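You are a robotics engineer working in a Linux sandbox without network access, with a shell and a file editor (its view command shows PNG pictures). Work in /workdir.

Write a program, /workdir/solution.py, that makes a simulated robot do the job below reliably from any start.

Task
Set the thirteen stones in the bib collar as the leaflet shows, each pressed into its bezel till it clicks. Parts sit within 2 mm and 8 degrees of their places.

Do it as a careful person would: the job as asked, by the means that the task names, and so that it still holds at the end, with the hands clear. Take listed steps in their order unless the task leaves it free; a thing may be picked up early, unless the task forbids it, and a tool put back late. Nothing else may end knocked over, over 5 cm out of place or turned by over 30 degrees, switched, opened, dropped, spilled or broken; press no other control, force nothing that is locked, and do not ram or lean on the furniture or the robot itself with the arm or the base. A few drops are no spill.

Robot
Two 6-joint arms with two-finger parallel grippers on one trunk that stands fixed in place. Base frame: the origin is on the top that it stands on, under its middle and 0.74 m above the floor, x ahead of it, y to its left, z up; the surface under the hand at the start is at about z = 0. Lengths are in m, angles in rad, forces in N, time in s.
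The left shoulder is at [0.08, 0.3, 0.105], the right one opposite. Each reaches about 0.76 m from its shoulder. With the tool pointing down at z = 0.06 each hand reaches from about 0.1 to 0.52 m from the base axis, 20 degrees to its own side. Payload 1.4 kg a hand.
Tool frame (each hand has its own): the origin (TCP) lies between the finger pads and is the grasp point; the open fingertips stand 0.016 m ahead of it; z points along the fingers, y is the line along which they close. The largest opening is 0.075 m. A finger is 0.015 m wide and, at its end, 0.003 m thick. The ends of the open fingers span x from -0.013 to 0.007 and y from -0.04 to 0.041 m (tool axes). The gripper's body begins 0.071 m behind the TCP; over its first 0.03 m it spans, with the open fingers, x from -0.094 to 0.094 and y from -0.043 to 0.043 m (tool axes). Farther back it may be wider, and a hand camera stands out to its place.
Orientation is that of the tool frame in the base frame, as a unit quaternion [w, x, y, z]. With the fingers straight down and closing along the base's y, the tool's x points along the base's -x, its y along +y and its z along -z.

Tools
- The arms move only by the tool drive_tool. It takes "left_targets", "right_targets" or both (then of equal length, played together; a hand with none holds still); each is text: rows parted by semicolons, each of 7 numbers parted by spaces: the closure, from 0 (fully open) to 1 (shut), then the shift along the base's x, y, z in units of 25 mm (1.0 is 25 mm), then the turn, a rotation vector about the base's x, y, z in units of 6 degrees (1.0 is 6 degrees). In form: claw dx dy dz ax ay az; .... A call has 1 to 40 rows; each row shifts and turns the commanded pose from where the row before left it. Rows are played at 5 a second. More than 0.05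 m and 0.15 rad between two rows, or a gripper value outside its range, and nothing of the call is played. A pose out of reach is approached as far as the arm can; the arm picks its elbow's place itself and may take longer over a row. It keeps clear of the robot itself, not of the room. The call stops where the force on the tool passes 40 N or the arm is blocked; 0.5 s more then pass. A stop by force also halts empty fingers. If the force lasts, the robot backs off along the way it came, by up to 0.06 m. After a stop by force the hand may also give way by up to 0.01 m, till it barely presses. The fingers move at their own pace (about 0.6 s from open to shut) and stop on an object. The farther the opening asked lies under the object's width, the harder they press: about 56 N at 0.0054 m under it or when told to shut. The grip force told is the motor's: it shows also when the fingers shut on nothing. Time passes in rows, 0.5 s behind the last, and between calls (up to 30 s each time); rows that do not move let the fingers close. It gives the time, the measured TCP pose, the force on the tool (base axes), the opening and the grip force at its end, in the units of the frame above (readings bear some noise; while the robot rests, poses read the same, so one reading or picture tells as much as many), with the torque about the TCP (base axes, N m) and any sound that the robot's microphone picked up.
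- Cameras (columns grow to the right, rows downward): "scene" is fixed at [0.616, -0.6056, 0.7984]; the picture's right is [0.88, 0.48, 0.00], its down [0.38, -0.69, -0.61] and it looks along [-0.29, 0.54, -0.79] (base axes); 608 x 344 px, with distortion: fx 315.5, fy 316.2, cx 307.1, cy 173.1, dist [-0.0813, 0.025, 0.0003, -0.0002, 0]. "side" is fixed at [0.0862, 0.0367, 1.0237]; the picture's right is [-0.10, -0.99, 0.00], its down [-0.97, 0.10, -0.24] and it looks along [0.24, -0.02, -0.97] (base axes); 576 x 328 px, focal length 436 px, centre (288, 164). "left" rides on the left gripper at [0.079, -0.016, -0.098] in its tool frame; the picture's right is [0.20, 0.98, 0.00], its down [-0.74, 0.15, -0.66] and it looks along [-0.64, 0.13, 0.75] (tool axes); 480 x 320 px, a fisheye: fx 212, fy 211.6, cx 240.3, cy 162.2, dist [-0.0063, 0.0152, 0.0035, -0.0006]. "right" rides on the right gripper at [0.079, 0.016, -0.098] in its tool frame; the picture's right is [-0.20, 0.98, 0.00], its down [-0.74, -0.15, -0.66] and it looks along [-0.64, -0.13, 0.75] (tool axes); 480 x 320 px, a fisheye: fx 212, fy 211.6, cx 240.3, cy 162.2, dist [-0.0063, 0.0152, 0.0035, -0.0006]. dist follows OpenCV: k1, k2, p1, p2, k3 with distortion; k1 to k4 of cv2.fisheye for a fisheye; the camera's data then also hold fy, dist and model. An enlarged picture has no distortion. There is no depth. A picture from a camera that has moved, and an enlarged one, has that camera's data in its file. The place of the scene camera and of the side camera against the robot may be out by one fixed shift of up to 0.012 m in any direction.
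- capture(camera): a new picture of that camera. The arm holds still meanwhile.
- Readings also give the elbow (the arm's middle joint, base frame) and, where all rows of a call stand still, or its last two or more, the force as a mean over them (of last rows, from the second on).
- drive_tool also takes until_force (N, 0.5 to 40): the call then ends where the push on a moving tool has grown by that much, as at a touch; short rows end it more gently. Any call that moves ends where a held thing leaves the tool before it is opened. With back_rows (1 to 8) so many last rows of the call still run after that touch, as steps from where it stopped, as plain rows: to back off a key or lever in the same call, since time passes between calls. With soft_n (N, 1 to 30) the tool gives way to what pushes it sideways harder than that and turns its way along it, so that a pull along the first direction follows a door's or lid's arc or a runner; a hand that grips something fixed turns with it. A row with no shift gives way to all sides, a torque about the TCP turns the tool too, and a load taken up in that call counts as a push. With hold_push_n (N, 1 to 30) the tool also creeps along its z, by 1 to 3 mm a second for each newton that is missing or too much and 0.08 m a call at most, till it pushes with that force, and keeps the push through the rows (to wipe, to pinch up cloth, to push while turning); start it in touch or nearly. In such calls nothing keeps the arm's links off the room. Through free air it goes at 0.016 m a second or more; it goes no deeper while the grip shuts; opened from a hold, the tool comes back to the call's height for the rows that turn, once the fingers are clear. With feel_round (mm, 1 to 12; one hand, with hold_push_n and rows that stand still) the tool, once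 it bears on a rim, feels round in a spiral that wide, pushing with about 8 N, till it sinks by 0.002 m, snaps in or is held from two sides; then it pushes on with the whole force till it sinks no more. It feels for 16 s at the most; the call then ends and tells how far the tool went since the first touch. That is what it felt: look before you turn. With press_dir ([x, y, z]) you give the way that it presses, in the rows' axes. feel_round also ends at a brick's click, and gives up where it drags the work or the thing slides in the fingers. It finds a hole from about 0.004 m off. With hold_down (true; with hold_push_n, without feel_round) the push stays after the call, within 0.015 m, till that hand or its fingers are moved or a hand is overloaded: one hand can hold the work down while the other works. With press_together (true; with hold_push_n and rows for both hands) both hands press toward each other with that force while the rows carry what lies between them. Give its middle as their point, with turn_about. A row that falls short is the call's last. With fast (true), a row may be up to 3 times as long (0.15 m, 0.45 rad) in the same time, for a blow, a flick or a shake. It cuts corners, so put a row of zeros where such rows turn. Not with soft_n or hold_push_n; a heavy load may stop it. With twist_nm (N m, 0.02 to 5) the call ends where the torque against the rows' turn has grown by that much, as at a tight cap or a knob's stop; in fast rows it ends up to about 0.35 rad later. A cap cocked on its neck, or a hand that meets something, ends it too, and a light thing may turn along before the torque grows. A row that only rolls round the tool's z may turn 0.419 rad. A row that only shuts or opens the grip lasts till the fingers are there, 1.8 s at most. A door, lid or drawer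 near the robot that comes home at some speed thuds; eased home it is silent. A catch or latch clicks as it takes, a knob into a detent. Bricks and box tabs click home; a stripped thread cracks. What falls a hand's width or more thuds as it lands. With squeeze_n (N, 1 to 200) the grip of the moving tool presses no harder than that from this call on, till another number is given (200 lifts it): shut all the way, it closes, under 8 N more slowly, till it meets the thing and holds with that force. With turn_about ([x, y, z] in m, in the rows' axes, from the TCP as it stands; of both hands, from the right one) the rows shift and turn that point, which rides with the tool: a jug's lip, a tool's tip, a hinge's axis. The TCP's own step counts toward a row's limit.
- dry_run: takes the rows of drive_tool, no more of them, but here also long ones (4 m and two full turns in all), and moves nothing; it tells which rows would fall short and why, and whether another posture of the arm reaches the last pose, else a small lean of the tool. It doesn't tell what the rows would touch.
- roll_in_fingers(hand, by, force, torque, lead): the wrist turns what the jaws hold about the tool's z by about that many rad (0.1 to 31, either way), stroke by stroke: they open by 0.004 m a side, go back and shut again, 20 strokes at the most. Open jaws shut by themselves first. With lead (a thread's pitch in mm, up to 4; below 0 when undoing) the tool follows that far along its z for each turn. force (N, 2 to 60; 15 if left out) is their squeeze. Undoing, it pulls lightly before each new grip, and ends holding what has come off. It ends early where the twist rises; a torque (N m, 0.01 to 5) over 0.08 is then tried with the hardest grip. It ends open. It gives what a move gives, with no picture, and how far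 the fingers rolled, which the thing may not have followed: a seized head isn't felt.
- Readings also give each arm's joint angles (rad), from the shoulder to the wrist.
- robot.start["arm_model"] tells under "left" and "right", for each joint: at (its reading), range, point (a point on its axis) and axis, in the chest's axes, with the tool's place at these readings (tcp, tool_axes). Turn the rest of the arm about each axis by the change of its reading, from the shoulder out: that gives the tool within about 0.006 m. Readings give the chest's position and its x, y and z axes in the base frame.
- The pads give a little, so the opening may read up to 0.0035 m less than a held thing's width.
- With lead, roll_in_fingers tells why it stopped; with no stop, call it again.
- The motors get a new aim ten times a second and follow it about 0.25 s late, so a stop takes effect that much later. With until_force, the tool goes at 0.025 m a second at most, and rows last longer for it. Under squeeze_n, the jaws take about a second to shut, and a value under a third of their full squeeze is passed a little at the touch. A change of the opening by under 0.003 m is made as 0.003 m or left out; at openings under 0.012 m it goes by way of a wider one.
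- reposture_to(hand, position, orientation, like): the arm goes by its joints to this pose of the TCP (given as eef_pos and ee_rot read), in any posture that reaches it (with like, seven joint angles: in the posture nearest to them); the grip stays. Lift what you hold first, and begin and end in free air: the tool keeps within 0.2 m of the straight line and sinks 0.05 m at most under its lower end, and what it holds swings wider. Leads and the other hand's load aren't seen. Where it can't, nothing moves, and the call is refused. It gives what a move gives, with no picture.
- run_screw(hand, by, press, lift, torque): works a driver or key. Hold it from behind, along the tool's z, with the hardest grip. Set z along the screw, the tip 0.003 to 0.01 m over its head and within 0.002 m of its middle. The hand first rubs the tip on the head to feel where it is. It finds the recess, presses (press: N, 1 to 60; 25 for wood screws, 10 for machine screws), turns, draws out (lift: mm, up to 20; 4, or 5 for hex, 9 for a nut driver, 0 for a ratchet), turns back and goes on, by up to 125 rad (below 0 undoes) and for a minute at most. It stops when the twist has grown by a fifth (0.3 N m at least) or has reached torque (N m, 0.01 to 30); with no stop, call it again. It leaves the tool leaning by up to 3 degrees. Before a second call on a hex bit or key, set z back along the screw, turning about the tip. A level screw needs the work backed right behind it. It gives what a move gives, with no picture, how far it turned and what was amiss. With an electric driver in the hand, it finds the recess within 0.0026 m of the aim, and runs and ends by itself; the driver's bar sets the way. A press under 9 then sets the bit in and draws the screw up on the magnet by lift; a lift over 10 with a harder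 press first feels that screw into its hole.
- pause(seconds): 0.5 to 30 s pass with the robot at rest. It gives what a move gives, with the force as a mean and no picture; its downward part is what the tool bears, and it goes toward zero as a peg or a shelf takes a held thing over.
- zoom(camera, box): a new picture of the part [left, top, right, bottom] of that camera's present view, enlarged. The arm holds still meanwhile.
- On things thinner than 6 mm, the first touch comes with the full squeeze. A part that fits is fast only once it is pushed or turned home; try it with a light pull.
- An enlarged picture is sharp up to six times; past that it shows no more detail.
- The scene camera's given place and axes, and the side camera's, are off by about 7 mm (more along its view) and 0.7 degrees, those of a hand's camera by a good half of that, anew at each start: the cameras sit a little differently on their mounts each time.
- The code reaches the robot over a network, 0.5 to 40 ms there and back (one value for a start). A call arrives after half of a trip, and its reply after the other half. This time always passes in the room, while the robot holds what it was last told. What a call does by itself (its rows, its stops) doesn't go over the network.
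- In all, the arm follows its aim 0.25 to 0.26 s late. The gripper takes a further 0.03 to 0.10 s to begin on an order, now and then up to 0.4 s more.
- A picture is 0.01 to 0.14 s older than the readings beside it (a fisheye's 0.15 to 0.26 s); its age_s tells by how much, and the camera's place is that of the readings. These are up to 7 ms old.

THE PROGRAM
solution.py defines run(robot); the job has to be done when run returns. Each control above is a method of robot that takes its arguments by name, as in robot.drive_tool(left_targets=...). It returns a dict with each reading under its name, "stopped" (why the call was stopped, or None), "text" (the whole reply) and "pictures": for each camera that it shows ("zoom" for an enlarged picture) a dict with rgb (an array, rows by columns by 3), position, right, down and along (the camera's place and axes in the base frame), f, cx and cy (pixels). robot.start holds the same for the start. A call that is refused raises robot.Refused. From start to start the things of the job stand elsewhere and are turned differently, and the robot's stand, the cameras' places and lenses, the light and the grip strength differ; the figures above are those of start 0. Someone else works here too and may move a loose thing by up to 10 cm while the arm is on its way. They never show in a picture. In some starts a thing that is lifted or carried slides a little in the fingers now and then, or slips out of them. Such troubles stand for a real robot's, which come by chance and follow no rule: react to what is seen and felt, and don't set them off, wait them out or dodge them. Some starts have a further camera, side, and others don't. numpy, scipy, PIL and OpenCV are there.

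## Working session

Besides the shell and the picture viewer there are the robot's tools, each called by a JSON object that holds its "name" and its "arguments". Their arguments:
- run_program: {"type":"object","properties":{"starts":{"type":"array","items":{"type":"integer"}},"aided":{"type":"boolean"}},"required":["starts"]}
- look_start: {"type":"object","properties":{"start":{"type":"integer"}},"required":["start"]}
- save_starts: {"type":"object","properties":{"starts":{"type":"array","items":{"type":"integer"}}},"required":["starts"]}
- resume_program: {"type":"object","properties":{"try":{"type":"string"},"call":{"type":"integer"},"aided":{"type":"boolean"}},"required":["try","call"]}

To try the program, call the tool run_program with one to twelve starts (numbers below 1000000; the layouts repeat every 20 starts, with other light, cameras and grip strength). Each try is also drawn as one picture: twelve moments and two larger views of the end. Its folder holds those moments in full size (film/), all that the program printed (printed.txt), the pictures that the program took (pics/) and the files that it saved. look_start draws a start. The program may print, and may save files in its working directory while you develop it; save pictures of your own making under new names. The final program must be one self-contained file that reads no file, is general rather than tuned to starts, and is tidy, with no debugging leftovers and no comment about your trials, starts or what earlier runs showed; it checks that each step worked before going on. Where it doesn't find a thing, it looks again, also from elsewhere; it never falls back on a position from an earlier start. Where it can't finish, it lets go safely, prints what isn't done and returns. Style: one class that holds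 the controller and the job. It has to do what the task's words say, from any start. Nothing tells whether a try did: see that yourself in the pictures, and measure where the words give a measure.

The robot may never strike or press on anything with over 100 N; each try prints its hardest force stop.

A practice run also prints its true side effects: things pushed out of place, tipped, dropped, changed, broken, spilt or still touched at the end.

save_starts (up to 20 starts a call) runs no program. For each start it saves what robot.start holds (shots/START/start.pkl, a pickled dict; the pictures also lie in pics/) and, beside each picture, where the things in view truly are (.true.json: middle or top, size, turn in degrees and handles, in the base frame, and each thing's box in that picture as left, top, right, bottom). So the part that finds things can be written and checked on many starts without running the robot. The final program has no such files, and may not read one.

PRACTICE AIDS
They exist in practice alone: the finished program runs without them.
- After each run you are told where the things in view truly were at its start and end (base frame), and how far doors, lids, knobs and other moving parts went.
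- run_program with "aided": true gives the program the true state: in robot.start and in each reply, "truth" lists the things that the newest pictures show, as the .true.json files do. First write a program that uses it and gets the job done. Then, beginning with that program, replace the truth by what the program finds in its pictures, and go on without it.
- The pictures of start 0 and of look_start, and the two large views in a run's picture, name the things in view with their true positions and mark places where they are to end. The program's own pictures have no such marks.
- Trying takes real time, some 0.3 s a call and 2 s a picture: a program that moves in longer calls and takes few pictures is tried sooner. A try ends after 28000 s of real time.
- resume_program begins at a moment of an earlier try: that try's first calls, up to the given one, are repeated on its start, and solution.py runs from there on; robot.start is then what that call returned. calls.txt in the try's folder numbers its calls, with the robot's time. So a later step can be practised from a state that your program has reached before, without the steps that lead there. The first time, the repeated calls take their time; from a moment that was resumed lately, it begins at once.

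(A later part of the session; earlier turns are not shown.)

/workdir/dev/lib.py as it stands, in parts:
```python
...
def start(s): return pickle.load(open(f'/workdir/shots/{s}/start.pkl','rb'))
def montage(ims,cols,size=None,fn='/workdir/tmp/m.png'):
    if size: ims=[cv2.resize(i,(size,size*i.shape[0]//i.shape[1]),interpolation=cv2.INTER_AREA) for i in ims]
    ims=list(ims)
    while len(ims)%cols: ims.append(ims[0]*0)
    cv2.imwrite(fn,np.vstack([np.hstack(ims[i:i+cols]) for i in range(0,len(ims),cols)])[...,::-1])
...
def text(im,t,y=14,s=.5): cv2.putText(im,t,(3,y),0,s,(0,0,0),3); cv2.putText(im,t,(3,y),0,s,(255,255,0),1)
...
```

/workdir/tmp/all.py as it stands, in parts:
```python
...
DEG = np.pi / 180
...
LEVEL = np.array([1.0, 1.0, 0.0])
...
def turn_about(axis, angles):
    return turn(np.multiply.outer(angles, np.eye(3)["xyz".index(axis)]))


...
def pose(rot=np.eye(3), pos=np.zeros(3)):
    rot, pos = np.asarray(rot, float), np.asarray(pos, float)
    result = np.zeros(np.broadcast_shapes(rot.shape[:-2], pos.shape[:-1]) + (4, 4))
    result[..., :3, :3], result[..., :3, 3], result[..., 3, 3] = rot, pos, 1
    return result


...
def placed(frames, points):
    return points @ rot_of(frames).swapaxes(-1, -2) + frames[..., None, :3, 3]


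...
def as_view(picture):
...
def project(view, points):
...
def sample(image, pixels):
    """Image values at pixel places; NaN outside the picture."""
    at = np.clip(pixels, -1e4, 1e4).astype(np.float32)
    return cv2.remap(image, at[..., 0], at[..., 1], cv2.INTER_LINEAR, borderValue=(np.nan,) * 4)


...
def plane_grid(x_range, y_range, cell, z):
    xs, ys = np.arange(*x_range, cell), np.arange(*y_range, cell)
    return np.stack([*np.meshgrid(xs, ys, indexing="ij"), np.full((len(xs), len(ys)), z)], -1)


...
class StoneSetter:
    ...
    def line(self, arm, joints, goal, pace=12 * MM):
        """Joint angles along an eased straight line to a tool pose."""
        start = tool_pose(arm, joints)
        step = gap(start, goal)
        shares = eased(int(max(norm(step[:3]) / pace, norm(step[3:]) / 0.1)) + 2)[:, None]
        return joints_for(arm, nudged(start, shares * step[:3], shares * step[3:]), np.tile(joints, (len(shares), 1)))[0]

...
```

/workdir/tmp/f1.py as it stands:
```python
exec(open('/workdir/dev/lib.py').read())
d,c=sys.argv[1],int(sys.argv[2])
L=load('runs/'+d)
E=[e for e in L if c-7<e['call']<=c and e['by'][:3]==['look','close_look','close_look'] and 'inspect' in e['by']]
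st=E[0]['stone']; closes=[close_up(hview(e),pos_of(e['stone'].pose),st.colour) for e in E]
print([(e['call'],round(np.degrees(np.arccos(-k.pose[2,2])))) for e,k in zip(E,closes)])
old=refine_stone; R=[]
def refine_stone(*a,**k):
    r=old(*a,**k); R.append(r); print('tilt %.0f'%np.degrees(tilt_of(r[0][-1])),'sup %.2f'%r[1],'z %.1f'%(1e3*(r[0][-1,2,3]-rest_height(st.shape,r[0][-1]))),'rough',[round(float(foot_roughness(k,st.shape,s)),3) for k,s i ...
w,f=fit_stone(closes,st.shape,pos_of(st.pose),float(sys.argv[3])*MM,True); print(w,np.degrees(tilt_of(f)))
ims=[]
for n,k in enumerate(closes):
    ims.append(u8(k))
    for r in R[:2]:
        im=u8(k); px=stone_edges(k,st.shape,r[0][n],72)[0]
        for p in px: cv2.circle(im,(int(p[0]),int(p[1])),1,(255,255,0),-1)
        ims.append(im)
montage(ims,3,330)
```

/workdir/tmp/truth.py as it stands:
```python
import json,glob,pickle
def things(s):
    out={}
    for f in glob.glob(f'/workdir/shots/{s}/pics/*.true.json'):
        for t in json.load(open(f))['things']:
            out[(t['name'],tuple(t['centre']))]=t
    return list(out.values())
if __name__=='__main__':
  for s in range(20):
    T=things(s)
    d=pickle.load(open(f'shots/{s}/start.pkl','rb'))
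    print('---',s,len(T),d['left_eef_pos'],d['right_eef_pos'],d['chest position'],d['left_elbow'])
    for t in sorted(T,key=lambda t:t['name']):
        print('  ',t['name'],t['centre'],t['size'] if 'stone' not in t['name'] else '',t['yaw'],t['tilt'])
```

View /workdir/tmp/m.png

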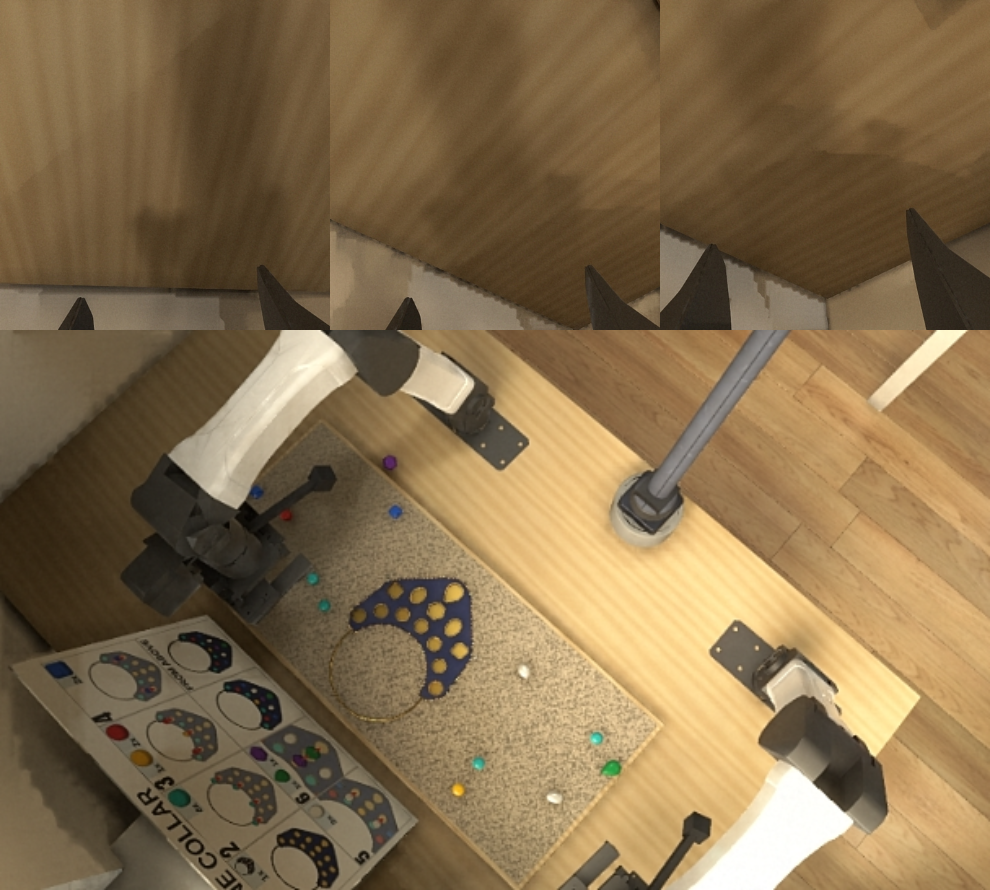

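```bash
cd /workdir; python3 - <<'E'
exec(open('dev/lib.py').read()); exec(open('tmp/truth.py').read())
ims=[]
for s in (18,5,2,4,19,6,10,13):
    st=start(s); v=as_view(st['pictures']['scene'])
    T=things(s); T=list(T.values()) if isinstance(T,dict) else T
    b=[t for t in T if 'board' in t['name']][0]; B=pose(turn_about('z',(b['yaw']+90)*DEG),np.array(b['centre'])*LEVEL)
    g=plane_grid((-.5,.55),(-.95,.95),.004,0)[::-1,::-1]
    im=np.nan_to_num(sample(v.rgb,project(v,placed(B,g)))).astype(np.uint8).copy()
    for y in (-.8,-.6,.6,.8): cv2.line(im,(int((.95-y)/.004),0),(int((.95-y)/.004),263),(0,255,255),1)
    cv2.line(im,(0,50),(475,50),(0,255,255),1); text(im,str(s)); ims.append(im)
montage(ims,2)
E
```

```text
--- 0 16 [0.3959, 0.2959, 0.1154] [0.3967, -0.2964, 0.1213] [0.0, -0.0, 0.1051] [0.1929, 0.299, 0.3439]
   beige project board [0.365, -0.12, 0.009] [0.68, 0.3, 0.017] -90.0 0
   bib collar [0.378, -0.12, 0.015] [0.182, 0.241, 0.008] -90.0 0
   blue square stone [0.392, -0.434, 0.018]  -70.0 0
   blue square stone [0.197, -0.214, 0.006]  62.0 0
   green drop stone [0.2, -0.154, 0.006]  -64.0 0
   leaflet [0.633, -0.123, 0.133] [0.42, 0.193, 0.265] -90.0 0
   purple hexagon stone [0.309, -0.419, 0.018]  -68.0 0
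   red round stone [0.46, -0.436, 0.018]  40.0 0
   red round stone [0.486, -0.327, 0.018]  35.0 0
   teal round stone [0.339, 0.033, 0.018]  84.0 0
   teal round stone [0.47, 0.092, 0.018]  -165.0 0
   teal round stone [0.403, -0.281, 0.018]  -62.0 0
   teal round stone [0.306, 0.18, 0.018]  71.0 0
   white oval stone [0.405, 0.184, 0.018]  110.0 0
   white oval stone [0.199, 0.064, 0.006]  153.0 0
   yellow round stone [0.4, 0.078, 0.018]  -85.0 0
--- 1 16 [0.3968, 0.2955, 0.115] [0.3972, -0.2959, 0.1206] [-0.0, -0.0001, 0.1049] [0.1922, 0.2992, 0.3441]
   beige project board [0.365, -0.02, 0.009] [0.68, 0.3, 0.017] -90.0 0
   bib collar [0.378, -0.02, 0.015] [0.182, 0.241, 0.008] -90.0 0
   blue square stone [0.383, -0.346, 0.018]  29.0 0
   blue square stone [0.243, -0.151, 0.018]  -14.0 0
   green drop stone [0.254, 0.15, 0.018]  148.0 0
   leaflet [0.633, -0.012, 0.133] [0.42, 0.193, 0.265] -91.0 0
   purple hexagon stone [0.181, -0.019, 0.006]  -40.0 180
   red round stone [0.442, -0.329, 0.018]  125.0 0
   red round stone [0.449, -0.146, 0.018]  -74.0 0
   teal round stone [0.454, 0.178, 0.018]  83.0 0
   teal round stone [0.445, 0.14, 0.018]  40.0 0
   teal round stone [0.384, -0.238, 0.018]  33.0 0
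   teal round stone [0.275, 0.252, 0.018]  -89.0 0
   white oval stone [0.33, 0.297, 0.018]  35.0 0
   white oval stone [0.223, 0.245, 0.018]  17.0 0
   yellow round stone [0.478, 0.209, 0.018]  -74.0 0
--- 2 16 [0.3972, 0.2965, 0.1154] [0.3969, -0.2962, 0.1207] [0.0001, 0.0, 0.105] [0.1931, 0.2991, 0.3439]
   beige project board [0.315, 0.03, 0.009] [0.68, 0.3, 0.017] -90.0 0
   bib collar [0.328, 0.03, 0.015] [0.182, 0.241, 0.008] -90.0 0
   blue square stone [0.337, -0.275, 0.018]  123.0 0
   blue square stone [0.299, -0.328, 0.006]  -12.0 180
   green drop stone [0.259, 0.369, 0.018]  16.0 0
   leaflet [0.573, 0.03, 0.133] [0.42, 0.193, 0.265] -90.0 0
   purple hexagon stone [0.231, -0.291, 0.018]  -176.0 0
   red round stone [0.388, -0.258, 0.018]  172.0 0
   red round stone [0.402, -0.185, 0.018]  -28.0 0
   teal round stone [0.404, 0.244, 0.018]  -89.0 0
   teal round stone [0.359, 0.143, 0.018]  -14.0 0
   teal round stone [0.354, -0.169, 0.018]  23.0 0
   teal round stone [0.224, 0.2, 0.018]  131.0 0
   white oval stone [0.301, 0.39, 0.006]  -77.0 180
   white oval stone [0.18, 0.19, 0.018]  -43.0 0
   yellow round stone [0.398, 0.195, 0.018]  29.0 0
--- 3 16 [0.3972, 0.2958, 0.1153] [0.3981, -0.2961, 0.1208] [-0.0, 0.0, 0.1049] [0.193, 0.2991, 0.3439]
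   beige project board [0.365, -0.12, 0.009] [0.68, 0.3, 0.017] -90.0 0
   bib collar [0.378, -0.12, 0.015] [0.182, 0.241, 0.008] -90.0 0
   blue square stone [0.421, -0.414, 0.018]  36.0 0
   blue square stone [0.202, -0.16, 0.01]  -89.0 90
   green drop stone [0.227, 0.159, 0.018]  45.0 0
   leaflet [0.623, -0.12, 0.133] [0.42, 0.193, 0.265] -90.0 0
   purple hexagon stone [0.308, -0.452, 0.018]  -169.0 0
   red round stone [0.352, -0.376, 0.018]  23.0 0
   red round stone [0.401, -0.326, 0.018]  124.0 0
   teal round stone [0.443, 0.066, 0.018]  156.0 0
   teal round stone [0.358, -0.266, 0.018]  92.0 0
   teal round stone [0.411, -0.253, 0.018]  -167.0 0
   teal round stone [0.287, 0.004, 0.018]  79.0 0
   white oval stone [0.391, 0.169, 0.018]  -117.0 0
   white oval stone [0.28, 0.159, 0.018]  115.0 0
   yellow round stone [0.381, 0.095, 0.018]  48.0 0
--- 4 16 [0.3057, 0.296, 0.1207] [0.398, -0.2961, 0.12] [0.0001, -0.0001, 0.1051] [0.1, 0.3001, 0.3681]
   beige project board [0.414, -0.11, 0.009] [0.68, 0.3, 0.017] -45.0 0
   bib collar [0.423, -0.1, 0.015] [0.182, 0.241, 0.008] -45.0 0
   blue square stone [0.596, -0.284, 0.018]  -81.0 0
   blue square stone [0.315, -0.215, 0.018]  -1.0 0
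   green drop stone [0.214, -0.066, 0.018]  102.0 0
   leaflet [0.593, 0.084, 0.133] [0.42, 0.193, 0.265] -45.0 0
   purple hexagon stone [0.506, -0.318, 0.018]  100.0 0
   red round stone [0.658, -0.195, 0.018]  117.0 0
   red round stone [0.59, -0.163, 0.018]  -103.0 0
   teal round stone [0.356, -0.003, 0.018]  40.0 0
   teal round stone [0.29, -0.021, 0.018]  -87.0 0
   teal round stone [0.395, 0.033, 0.018]  -50.0 0
   teal round stone [0.129, 0.023, 0.018]  129.0 0
   white oval stone [0.22, 0.155, 0.018]  73.0 0
   white oval stone [0.129, 0.085, 0.018]  116.0 0
   yellow round stone [0.397, 0.076, 0.018]  -142.0 0
--- 5 16 [0.3978, 0.2971, 0.1112] [0.3948, -0.2956, 0.123] [-0.0, -0.0001, 0.105] [0.1929, 0.2991, 0.3439]
   beige project board [0.365, -0.02, 0.009] [0.68, 0.3, 0.017] -90.0 0
   bib collar [0.378, -0.02, 0.015] [0.182, 0.241, 0.008] -90.0 0
   blue square stone [0.425, -0.284, 0.018]  177.0 0
   blue square stone [0.27, -0.188, 0.018]  32.0 0
   green drop stone [0.23, 0.23, 0.018]  116.0 0
   leaflet [0.633, 0.001, 0.133] [0.42, 0.193, 0.265] -90.0 0
   purple hexagon stone [0.198, -0.056, 0.006]  -44.0 0
   red round stone [0.347, -0.35, 0.018]  -120.0 0
   red round stone [0.5, -0.14, 0.018]  -48.0 0
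   teal round stone [0.382, 0.19, 0.018]  -158.0 0
   teal round stone [0.475, 0.2, 0.018]  126.0 0
   teal round stone [0.352, -0.168, 0.018]  -69.0 0
   teal round stone [0.29, 0.285, 0.018]  -159.0 0
   white oval stone [0.355, 0.282, 0.018]  -80.0 0
   white oval stone [0.184, 0.185, 0.006]  -116.0 0
   yellow round stone [0.345, 0.168, 0.018]  -11.0 0
--- 6 16 [0.3986, 0.2963, 0.1139] [0.3981, -0.2958, 0.1198] [-0.0001, -0.0001, 0.105] [0.193, 0.299, 0.3439]
   beige project board [0.365, -0.02, 0.009] [0.68, 0.3, 0.017] -90.0 0
   bib collar [0.378, -0.02, 0.015] [0.182, 0.241, 0.008] -90.0 0
   blue square stone [0.363, -0.382, 0.006]  -147.0 180
   blue square stone [0.194, -0.153, 0.006]  99.0 0
   green drop stone [0.312, 0.334, 0.006]  5.0 0
   leaflet [0.631, -0.061, 0.133] [0.42, 0.193, 0.265] -92.0 0
   purple hexagon stone [0.191, -0.192, 0.006]  39.0 180
   red round stone [0.428, -0.327, 0.018]  -8.0 0
   red round stone [0.429, -0.242, 0.018]  -158.0 0
   teal round stone [0.326, 0.152, 0.018]  108.0 0
   teal round stone [0.452, 0.167, 0.018]  102.0 0
   teal round stone [0.455, -0.185, 0.018]  48.0 0
   teal round stone [0.195, 0.151, 0.006]  -75.0 0
   white oval stone [0.438, 0.259, 0.018]  127.0 0
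   white oval stone [0.276, 0.102, 0.018]  99.0 0
   yellow round stone [0.437, 0.133, 0.018]  180.0 0
--- 7 16 [0.3964, 0.2953, 0.1151] [0.3965, -0.2962, 0.1207] [-0.0, -0.0001, 0.105] [0.1932, 0.2992, 0.3441]
   beige project board [0.365, -0.02, 0.009] [0.68, 0.3, 0.017] -90.0 0
   bib collar [0.378, -0.02, 0.015] [0.182, 0.241, 0.008] -90.0 0
   blue square stone [0.386, -0.32, 0.018]  113.0 0
   blue square stone [0.121, -0.056, 0.006]  -18.0 0
   green drop stone [0.236, 0.216, 0.018]  79.0 0
   leaflet [0.634, -0.028, 0.133] [0.42, 0.193, 0.265] -89.0 0
   purple hexagon stone [0.242, -0.231, 0.018]  147.0 0
   red round stone [0.445, -0.316, 0.018]  -91.0 0
   red round stone [0.45, 0.099, 0.018]  124.0 0
   teal round stone [0.467, 0.153, 0.018]  -27.0 0
   teal round stone [0.394, 0.195, 0.018]  -55.0 0
   teal round stone [0.435, -0.186, 0.018]  89.0 0
   teal round stone [0.268, 0.284, 0.018]  145.0 0
   white oval stone [0.337, 0.316, 0.018]  159.0 0
   white oval stone [0.303, 0.235, 0.018]  109.0 0
   yellow round stone [0.334, 0.142, 0.018]  -94.0 0
--- 8 16 [0.3964, 0.2963, 0.1153] [0.3974, -0.2964, 0.1203] [0.0001, -0.0001, 0.105] [0.192, 0.2989, 0.3439]
   beige project board [0.365, -0.12, 0.009] [0.68, 0.3, 0.017] -90.0 0
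   bib collar [0.378, -0.12, 0.015] [0.182, 0.241, 0.008] -90.0 0
   blue square stone [0.406, -0.403, 0.018]  14.0 0
   blue square stone [0.226, -0.199, 0.018]  -146.0 0
   green drop stone [0.217, 0.126, 0.018]  144.0 0
   leaflet [0.637, -0.116, 0.133] [0.42, 0.193, 0.265] -89.0 0
   purple hexagon stone [0.277, -0.452, 0.018]  175.0 0
   red round stone [0.352, -0.371, 0.018]  1.0 0
   red round stone [0.491, -0.295, 0.018]  -156.0 0
   teal round stone [0.393, 0.002, 0.018]  -59.0 0
   teal round stone [0.392, -0.261, 0.018]  -33.0 0
   teal round stone [0.421, -0.307, 0.018]  -51.0 0
   teal round stone [0.305, 0.154, 0.018]  94.0 0
   white oval stone [0.361, 0.236, 0.006]  -175.0 0
   white oval stone [0.313, 0.0, 0.018]  -80.0 0
   yellow round stone [0.401, 0.043, 0.018]  -30.0 0
--- 9 16 [0.3969, 0.2959, 0.1152] [0.398, -0.2964, 0.1206] [-0.0001, 0.0002, 0.1051] [0.193, 0.2991, 0.3443]
   beige project board [0.365, -0.02, 0.009] [0.68, 0.3, 0.017] -90.0 0
   bib collar [0.378, -0.02, 0.015] [0.182, 0.241, 0.008] -90.0 0
   blue square stone [0.448, -0.31, 0.018]  85.0 0
   blue square stone [0.264, -0.284, 0.018]  171.0 0
   green drop stone [0.268, 0.271, 0.018]  88.0 0
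   leaflet [0.632, -0.023, 0.133] [0.42, 0.193, 0.265] -92.0 0
   purple hexagon stone [0.198, -0.154, 0.006]  -118.0 0
   red round stone [0.441, -0.257, 0.018]  130.0 0
   red round stone [0.434, -0.156, 0.018]  38.0 0
   teal round stone [0.488, -0.179, 0.018]  -158.0 0
   teal round stone [0.468, 0.121, 0.018]  37.0 0
   teal round stone [0.329, -0.193, 0.018]  -75.0 0
   teal round stone [0.248, 0.171, 0.018]  -128.0 0
   white oval stone [0.418, 0.244, 0.018]  -146.0 0
   white oval stone [0.22, 0.216, 0.018]  121.0 0
   yellow round stone [0.399, 0.119, 0.018]  106.0 0
--- 10 16 [0.3976, 0.2954, 0.105] [0.3992, -0.2963, 0.1275] [0.0001, -0.0001, 0.1049] [0.1921, 0.2989, 0.344]
   beige project board [0.365, -0.02, 0.009] [0.68, 0.3, 0.017] -90.0 0
   bib collar [0.378, -0.02, 0.015] [0.182, 0.241, 0.008] -90.0 0
   blue square stone [0.326, -0.304, 0.018]  88.0 0
   blue square stone [0.244, -0.22, 0.018]  23.0 0
   green drop stone [0.208, 0.164, 0.014]  -80.0 48
   leaflet [0.628, 0.003, 0.133] [0.42, 0.193, 0.265] -89.0 0
   purple hexagon stone [0.098, -0.072, 0.006]  -11.0 0
   red round stone [0.409, -0.274, 0.018]  161.0 0
   red round stone [0.426, -0.192, 0.018]  -147.0 0
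   teal round stone [0.364, 0.097, 0.018]  -151.0 0
   teal round stone [0.396, 0.189, 0.018]  33.0 0
   teal round stone [0.38, -0.213, 0.018]  -153.0 0
   teal round stone [0.291, 0.285, 0.018]  119.0 0
   white oval stone [0.459, 0.216, 0.018]  88.0 0
   white oval stone [0.192, -0.133, 0.006]  23.0 180
   yellow round stone [0.459, 0.156, 0.018]  -138.0 0
--- 11 16 [0.3966, 0.296, 0.1155] [0.3974, -0.2958, 0.1205] [-0.0, -0.0001, 0.1051] [0.193, 0.2992, 0.3438]
   beige project board [0.365, -0.02, 0.009] [0.68, 0.3, 0.017] -90.0 0
   bib collar [0.378, -0.02, 0.015] [0.182, 0.241, 0.008] -90.0 0
   blue square stone [0.363, -0.378, 0.006]  -63.0 0
   blue square stone [0.235, -0.175, 0.018]  -52.0 0
   green drop stone [0.298, 0.301, 0.018]  -98.0 0
   leaflet [0.623, -0.02, 0.133] [0.42, 0.193, 0.265] -90.0 0
   purple hexagon stone [0.207, -0.223, 0.011]  90.0 54
   red round stone [0.433, -0.377, 0.006]  -81.0 0
   red round stone [0.359, -0.192, 0.018]  103.0 0
   teal round stone [0.49, 0.13, 0.018]  -142.0 0
   teal round stone [0.34, 0.168, 0.018]  -116.0 0
   teal round stone [0.402, -0.247, 0.018]  75.0 0
   teal round stone [0.187, -0.026, 0.007]  81.0 136
   white oval stone [0.41, 0.268, 0.018]  -165.0 0
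   white oval stone [0.23, 0.152, 0.018]  -111.0 0
   yellow round stone [0.371, 0.207, 0.018]  -93.0 0
--- 12 16 [0.3971, 0.2956, 0.1118] [0.3981, -0.2958, 0.1215] [0.0002, -0.0001, 0.1051] [0.1929, 0.299, 0.3438]
   beige project board [0.365, 0.03, 0.009] [0.68, 0.3, 0.017] -90.0 0
   bib collar [0.378, 0.03, 0.015] [0.182, 0.241, 0.008] -90.0 0
   blue square stone [0.462, -0.221, 0.018]  152.0 0
   blue square stone [0.26, -0.246, 0.018]  -88.0 0
   green drop stone [0.263, -0.148, 0.018]  92.0 0
   leaflet [0.634, -0.009, 0.133] [0.42, 0.193, 0.265] -90.0 0
   purple hexagon stone [0.208, -0.08, 0.012]  -109.0 54
   red round stone [0.413, -0.21, 0.018]  -117.0 0
   red round stone [0.481, 0.163, 0.018]  61.0 0
   teal round stone [0.388, 0.167, 0.018]  180.0 0
   teal round stone [0.422, 0.188, 0.018]  108.0 0
   teal round stone [0.497, -0.095, 0.018]  -149.0 0
   teal round stone [0.258, 0.208, 0.018]  172.0 0
   white oval stone [0.355, 0.325, 0.018]  -3.0 0
   white oval stone [0.199, 0.205, 0.006]  -15.0 0
   yellow round stone [0.461, 0.255, 0.018]  -134.0 0
--- 13 16 [0.3955, 0.296, 0.1154] [0.3974, -0.2959, 0.1215] [-0.0, 0.0001, 0.1051] [0.1931, 0.299, 0.344]
   beige project board [0.365, -0.12, 0.009] [0.68, 0.3, 0.017] -90.0 0
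   bib collar [0.378, -0.12, 0.015] [0.182, 0.241, 0.008] -90.0 0
   blue square stone [0.344, -0.432, 0.018]  -81.0 0
   blue square stone [0.193, -0.177, 0.006]  151.0 180
   green drop stone [0.312, 0.081, 0.018]  61.0 0
   leaflet [0.636, -0.069, 0.133] [0.42, 0.193, 0.265] -91.0 0
   purple hexagon stone [0.149, -0.296, 0.006]  -121.0 0
   red round stone [0.359, -0.474, 0.006]  44.0 0
   red round stone [0.364, -0.321, 0.018]  43.0 0
   teal round stone [0.419, -0.246, 0.018]  86.0 0
   teal round stone [0.431, 0.104, 0.018]  100.0 0
   teal round stone [0.49, -0.298, 0.018]  -179.0 0
   teal round stone [0.28, 0.231, 0.006]  59.0 0
   white oval stone [0.445, 0.161, 0.018]  44.0 0
   white oval stone [0.197, 0.067, 0.006]  -19.0 0
   yellow round stone [0.482, 0.008, 0.018]  88.0 0
--- 14 16 [0.3965, 0.2962, 0.1154] [0.3973, -0.2956, 0.1211] [-0.0, 0.0002, 0.1051] [0.193, 0.2988, 0.3441]
   beige project board [0.315, -0.07, 0.009] [0.68, 0.3, 0.017] -90.0 0
   bib collar [0.328, -0.07, 0.015] [0.182, 0.241, 0.008] -90.0 0
   blue square stone [0.342, -0.311, 0.018]  -78.0 0
   blue square stone [0.267, -0.342, 0.018]  75.0 0
   green drop stone [0.207, 0.159, 0.018]  6.0 0
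   leaflet [0.573, -0.07, 0.133] [0.42, 0.193, 0.265] -90.0 0
   purple hexagon stone [0.213, -0.26, 0.018]  -74.0 0
   red round stone [0.362, -0.345, 0.018]  -141.0 0
   red round stone [0.288, -0.299, 0.018]  -54.0 0
   teal round stone [0.298, 0.131, 0.018]  166.0 0
   teal round stone [0.321, -0.191, 0.018]  -180.0 0
   teal round stone [0.342, -0.229, 0.018]  -150.0 0
   teal round stone [0.226, 0.284, 0.008]  1.0 90
   white oval stone [0.324, 0.226, 0.018]  37.0 0
   white oval stone [0.261, 0.123, 0.018]  -139.0 0
   yellow round stone [0.361, 0.129, 0.018]  -70.0 0
--- 15 16 [0.3955, 0.2965, 0.1149] [0.3971, -0.296, 0.1206] [-0.0001, 0.0, 0.105] [0.193, 0.2989, 0.3441]
   beige project board [0.365, -0.12, 0.009] [0.68, 0.3, 0.017] -90.0 0
   bib collar [0.378, -0.12, 0.015] [0.182, 0.241, 0.008] -90.0 0
   blue square stone [0.439, -0.397, 0.018]  36.0 0
   blue square stone [0.199, -0.23, 0.006]  82.0 0
   green drop stone [0.293, 0.124, 0.018]  87.0 0
   leaflet [0.626, -0.106, 0.133] [0.42, 0.193, 0.265] -90.0 0
   purple hexagon stone [0.246, -0.284, 0.018]  176.0 0
   red round stone [0.486, -0.356, 0.018]  -148.0 0
   red round stone [0.397, -0.321, 0.018]  -174.0 0
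   teal round stone [0.326, 0.035, 0.018]  -96.0 0
   teal round stone [0.437, -0.26, 0.018]  149.0 0
   teal round stone [0.477, -0.268, 0.018]  -112.0 0
   teal round stone [0.164, 0.096, 0.006]  51.0 0
   white oval stone [0.415, 0.16, 0.018]  -97.0 0
   white oval stone [0.254, 0.213, 0.018]  41.0 0
   yellow round stone [0.383, 0.001, 0.018]  32.0 0
--- 16 16 [0.3966, 0.2958, 0.1153] [0.3976, -0.2955, 0.1203] [0.0, -0.0001, 0.105] [0.1931, 0.2989, 0.3439]
   beige project board [0.365, -0.12, 0.009] [0.68, 0.3, 0.017] -90.0 0
   bib collar [0.378, -0.12, 0.015] [0.182, 0.241, 0.008] -90.0 0
   blue square stone [0.411, -0.417, 0.018]  -51.0 0
   blue square stone [0.196, -0.132, 0.006]  -154.0 0
   green drop stone [0.293, 0.176, 0.018]  144.0 0
   leaflet [0.634, -0.119, 0.133] [0.42, 0.193, 0.265] -89.0 0
   purple hexagon stone [0.189, -0.297, 0.006]  127.0 180
   red round stone [0.355, -0.48, 0.006]  -163.0 0
   red round stone [0.434, -0.335, 0.018]  -66.0 0
   teal round stone [0.474, 0.071, 0.018]  -137.0 0
   teal round stone [0.474, 0.001, 0.018]  -99.0 0
   teal round stone [0.324, -0.259, 0.018]  140.0 0
   teal round stone [0.219, 0.062, 0.018]  -133.0 0
   white oval stone [0.474, 0.141, 0.018]  -102.0 0
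   white oval stone [0.312, 0.126, 0.018]  47.0 0
   yellow round stone [0.439, 0.062, 0.018]  -38.0 0
--- 17 16 [0.3977, 0.2962, 0.1047] [0.3979, -0.2955, 0.12] [-0.0001, -0.0001, 0.1051] [0.193, 0.299, 0.3441]
   beige project board [0.365, -0.12, 0.009] [0.68, 0.3, 0.017] -90.0 0
   bib collar [0.378, -0.12, 0.015] [0.182, 0.241, 0.008] -90.0 0
   blue square stone [0.441, -0.457, 0.018]  -101.0 0
   blue square stone [0.197, -0.137, 0.006]  -91.0 0
   green drop stone [0.219, 0.131, 0.018]  139.0 0
   leaflet [0.637, -0.13, 0.133] [0.42, 0.193, 0.265] -90.0 0
   purple hexagon stone [0.201, -0.257, 0.006]  -115.0 0
   red round stone [0.446, -0.386, 0.018]  81.0 0
   red round stone [0.384, -0.265, 0.018]  -169.0 0
   teal round stone [0.431, 0.03, 0.018]  -83.0 0
   teal round stone [0.443, 0.08, 0.018]  98.0 0
   teal round stone [0.489, -0.324, 0.018]  -40.0 0
   teal round stone [0.234, 0.038, 0.018]  15.0 0
   white oval stone [0.474, 0.158, 0.018]  -43.0 0
   white oval stone [0.258, 0.125, 0.018]  3.0 0
   yellow round stone [0.332, -0.232, 0.018]  -97.0 0
--- 18 16 [0.3972, 0.2963, 0.1096] [0.397, -0.2964, 0.1207] [0.0001, -0.0, 0.1051] [0.193, 0.299, 0.3441]
   beige project board [0.365, -0.12, 0.009] [0.68, 0.3, 0.017] -90.0 0
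   bib collar [0.378, -0.12, 0.015] [0.182, 0.241, 0.008] -90.0 0
   blue square stone [0.367, -0.44, 0.018]  -89.0 0
   blue square stone [0.249, -0.266, 0.018]  0.0 0
   green drop stone [0.312, 0.203, 0.018]  -115.0 0
   leaflet [0.636, -0.15, 0.133] [0.42, 0.193, 0.265] -89.0 0
   purple hexagon stone [0.197, -0.332, 0.006]  -127.0 0
   red round stone [0.361, -0.38, 0.018]  -28.0 0
   red round stone [0.479, -0.305, 0.018]  -168.0 0
   teal round stone [0.417, -0.241, 0.018]  -6.0 0
   teal round stone [0.427, 0.067, 0.018]  71.0 0
   teal round stone [0.401, -0.281, 0.018]  -171.0 0
   teal round stone [0.294, 0.162, 0.018]  110.0 0
   white oval stone [0.391, 0.172, 0.018]  -151.0 0
   white oval stone [0.293, 0.027, 0.018]  158.0 0
   yellow round stone [0.471, 0.071, 0.018]  74.0 0
--- 19 16 [0.3945, 0.2963, 0.1152] [0.3974, -0.2961, 0.1206] [0.0, -0.0001, 0.105] [0.193, 0.2991, 0.3438]
   beige project board [0.315, -0.07, 0.009] [0.68, 0.3, 0.017] -90.0 0
   bib collar [0.328, -0.07, 0.015] [0.182, 0.241, 0.008] -90.0 0
   blue square stone [0.366, -0.378, 0.018]  26.0 0
   blue square stone [0.217, -0.19, 0.018]  -171.0 0
   green drop stone [0.176, -0.078, 0.018]  -156.0 0
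   leaflet [0.575, -0.046, 0.133] [0.42, 0.193, 0.265] -89.0 0
   purple hexagon stone [0.217, -0.316, 0.018]  165.0 0
   red round stone [0.414, -0.329, 0.018]  130.0 0
   red round stone [0.38, -0.252, 0.018]  68.0 0
   teal round stone [0.319, 0.048, 0.018]  -112.0 0
   teal round stone [0.42, 0.09, 0.018]  157.0 0
   teal round stone [0.386, -0.188, 0.018]  40.0 0
   teal round stone [0.19, 0.226, 0.018]  147.0 0
   white oval stone [0.429, 0.196, 0.018]  145.0 0
   white oval stone [0.14, 0.106, 0.006]  -174.0 180
   yellow round stone [0.445, 0.124, 0.018]  32.0 0
```

View /workdir/tmp/m.png

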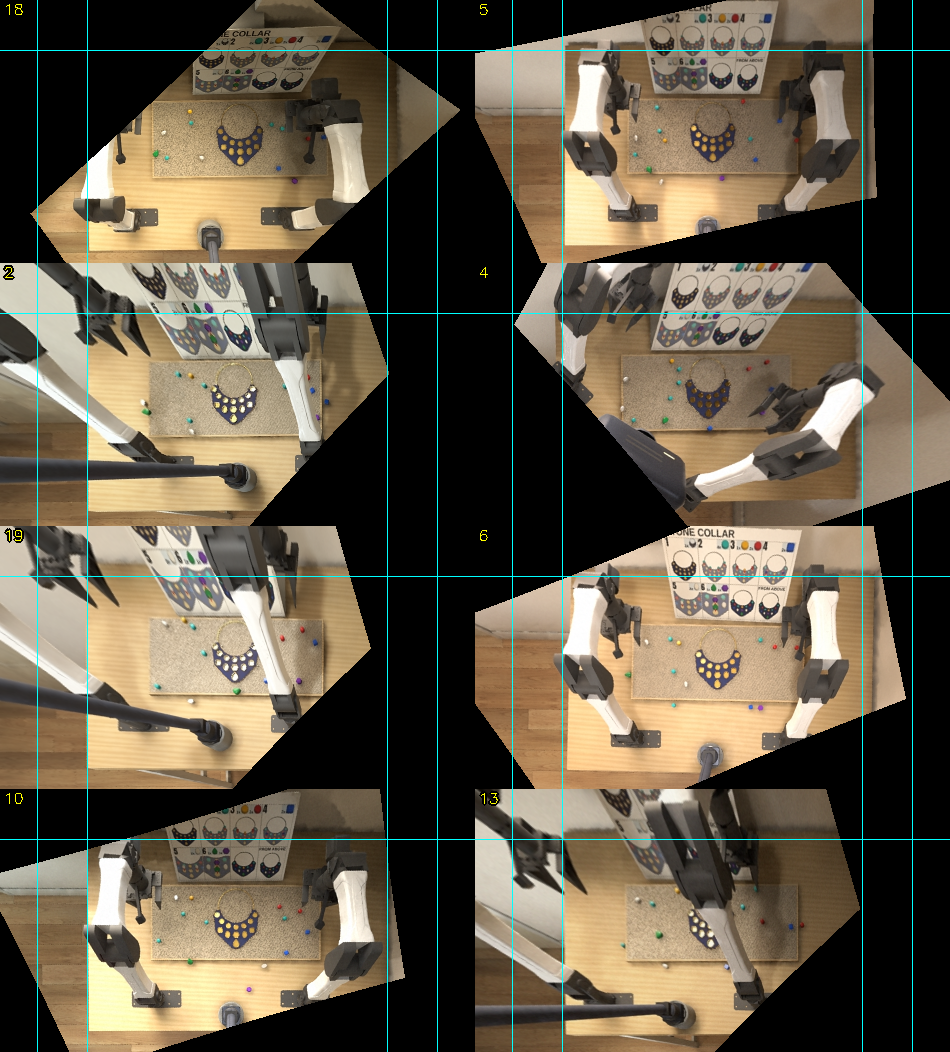

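```bash
cd /workdir; sed -i 's/for r in R\[:2\]:/for r in sorted(R,key=lambda r:-r[1])[:2]:/' tmp/f1.py; python3 tmp/f1.py 031_start15 415 12
```

```text
[(409, 21), (412, 57), (415, 43)]
tilt 0 sup 0.61 z 14.0 rough [inf, inf, inf]
tilt 180 sup 0.62 z 12.1 rough [0.1, 0.162, 0.128]
tilt 89 sup 0.90 z 10.3 rough [inf, inf, inf]
tilt 90 sup 0.91 z 10.9 rough [0.019, 0.037, 0.062]
tilt 153 sup 0.74 z 10.6 rough [0.099, 0.185, 0.102]
tilt 30 sup 0.77 z 9.9 rough [inf, inf, inf]
tilt 97 sup 0.86 z 10.4 rough [inf, inf, inf]
0.8684516905555151 89.08883805790347
```

View /workdir/tmp/m.png

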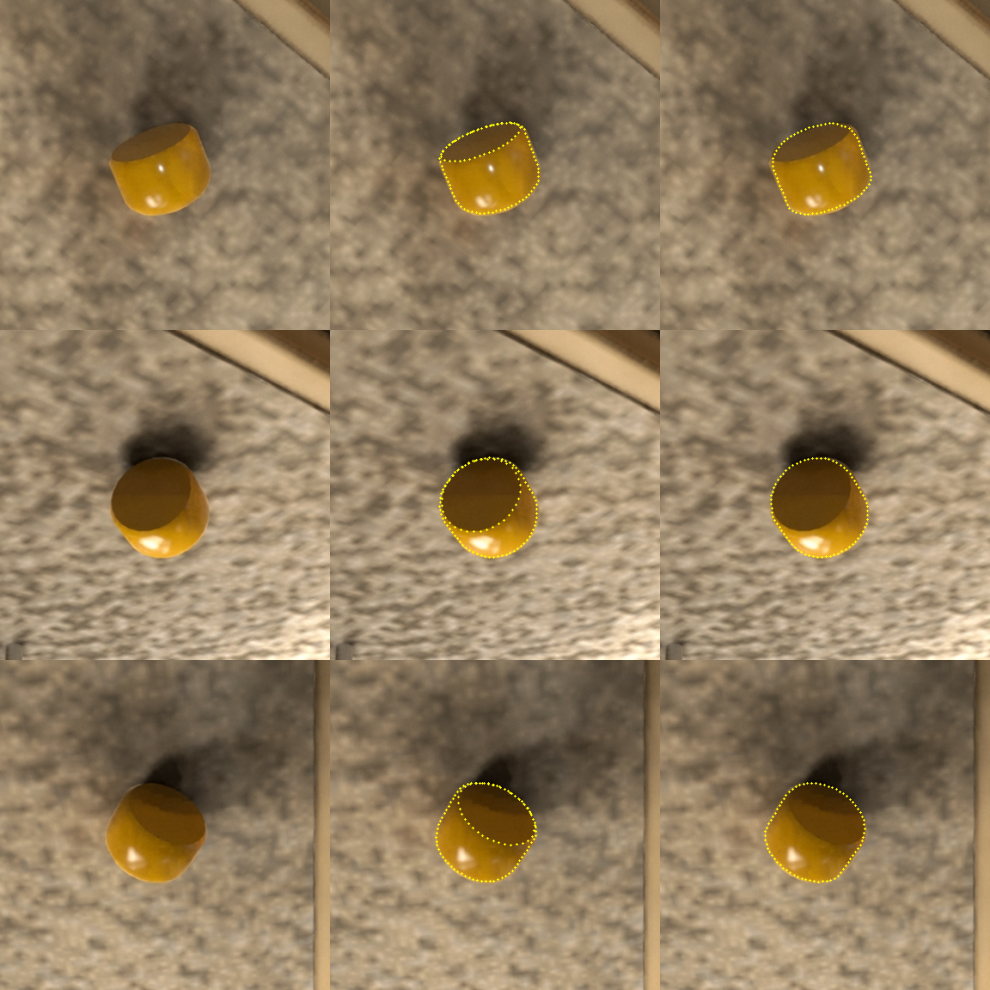

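```bash
cd /workdir; ls; wc -l src/*
```

```text
dev
old
pics
runs
shots
solution.py
src
src_030
start0
tmp
  121 src/10_head.py
   76 src/20_parts.py
  211 src/25_arm.py
  136 src/30_pics.py
  112 src/40_collar.py
  211 src/45_stone.py
   56 src/50_grasp.py
  265 src/60_motion.py
  105 src/65_look.py
  128 src/70_find.py
  112 src/75_plan.py
  229 src/80_job.py
    4 src/90_run.py
 1766 total
```

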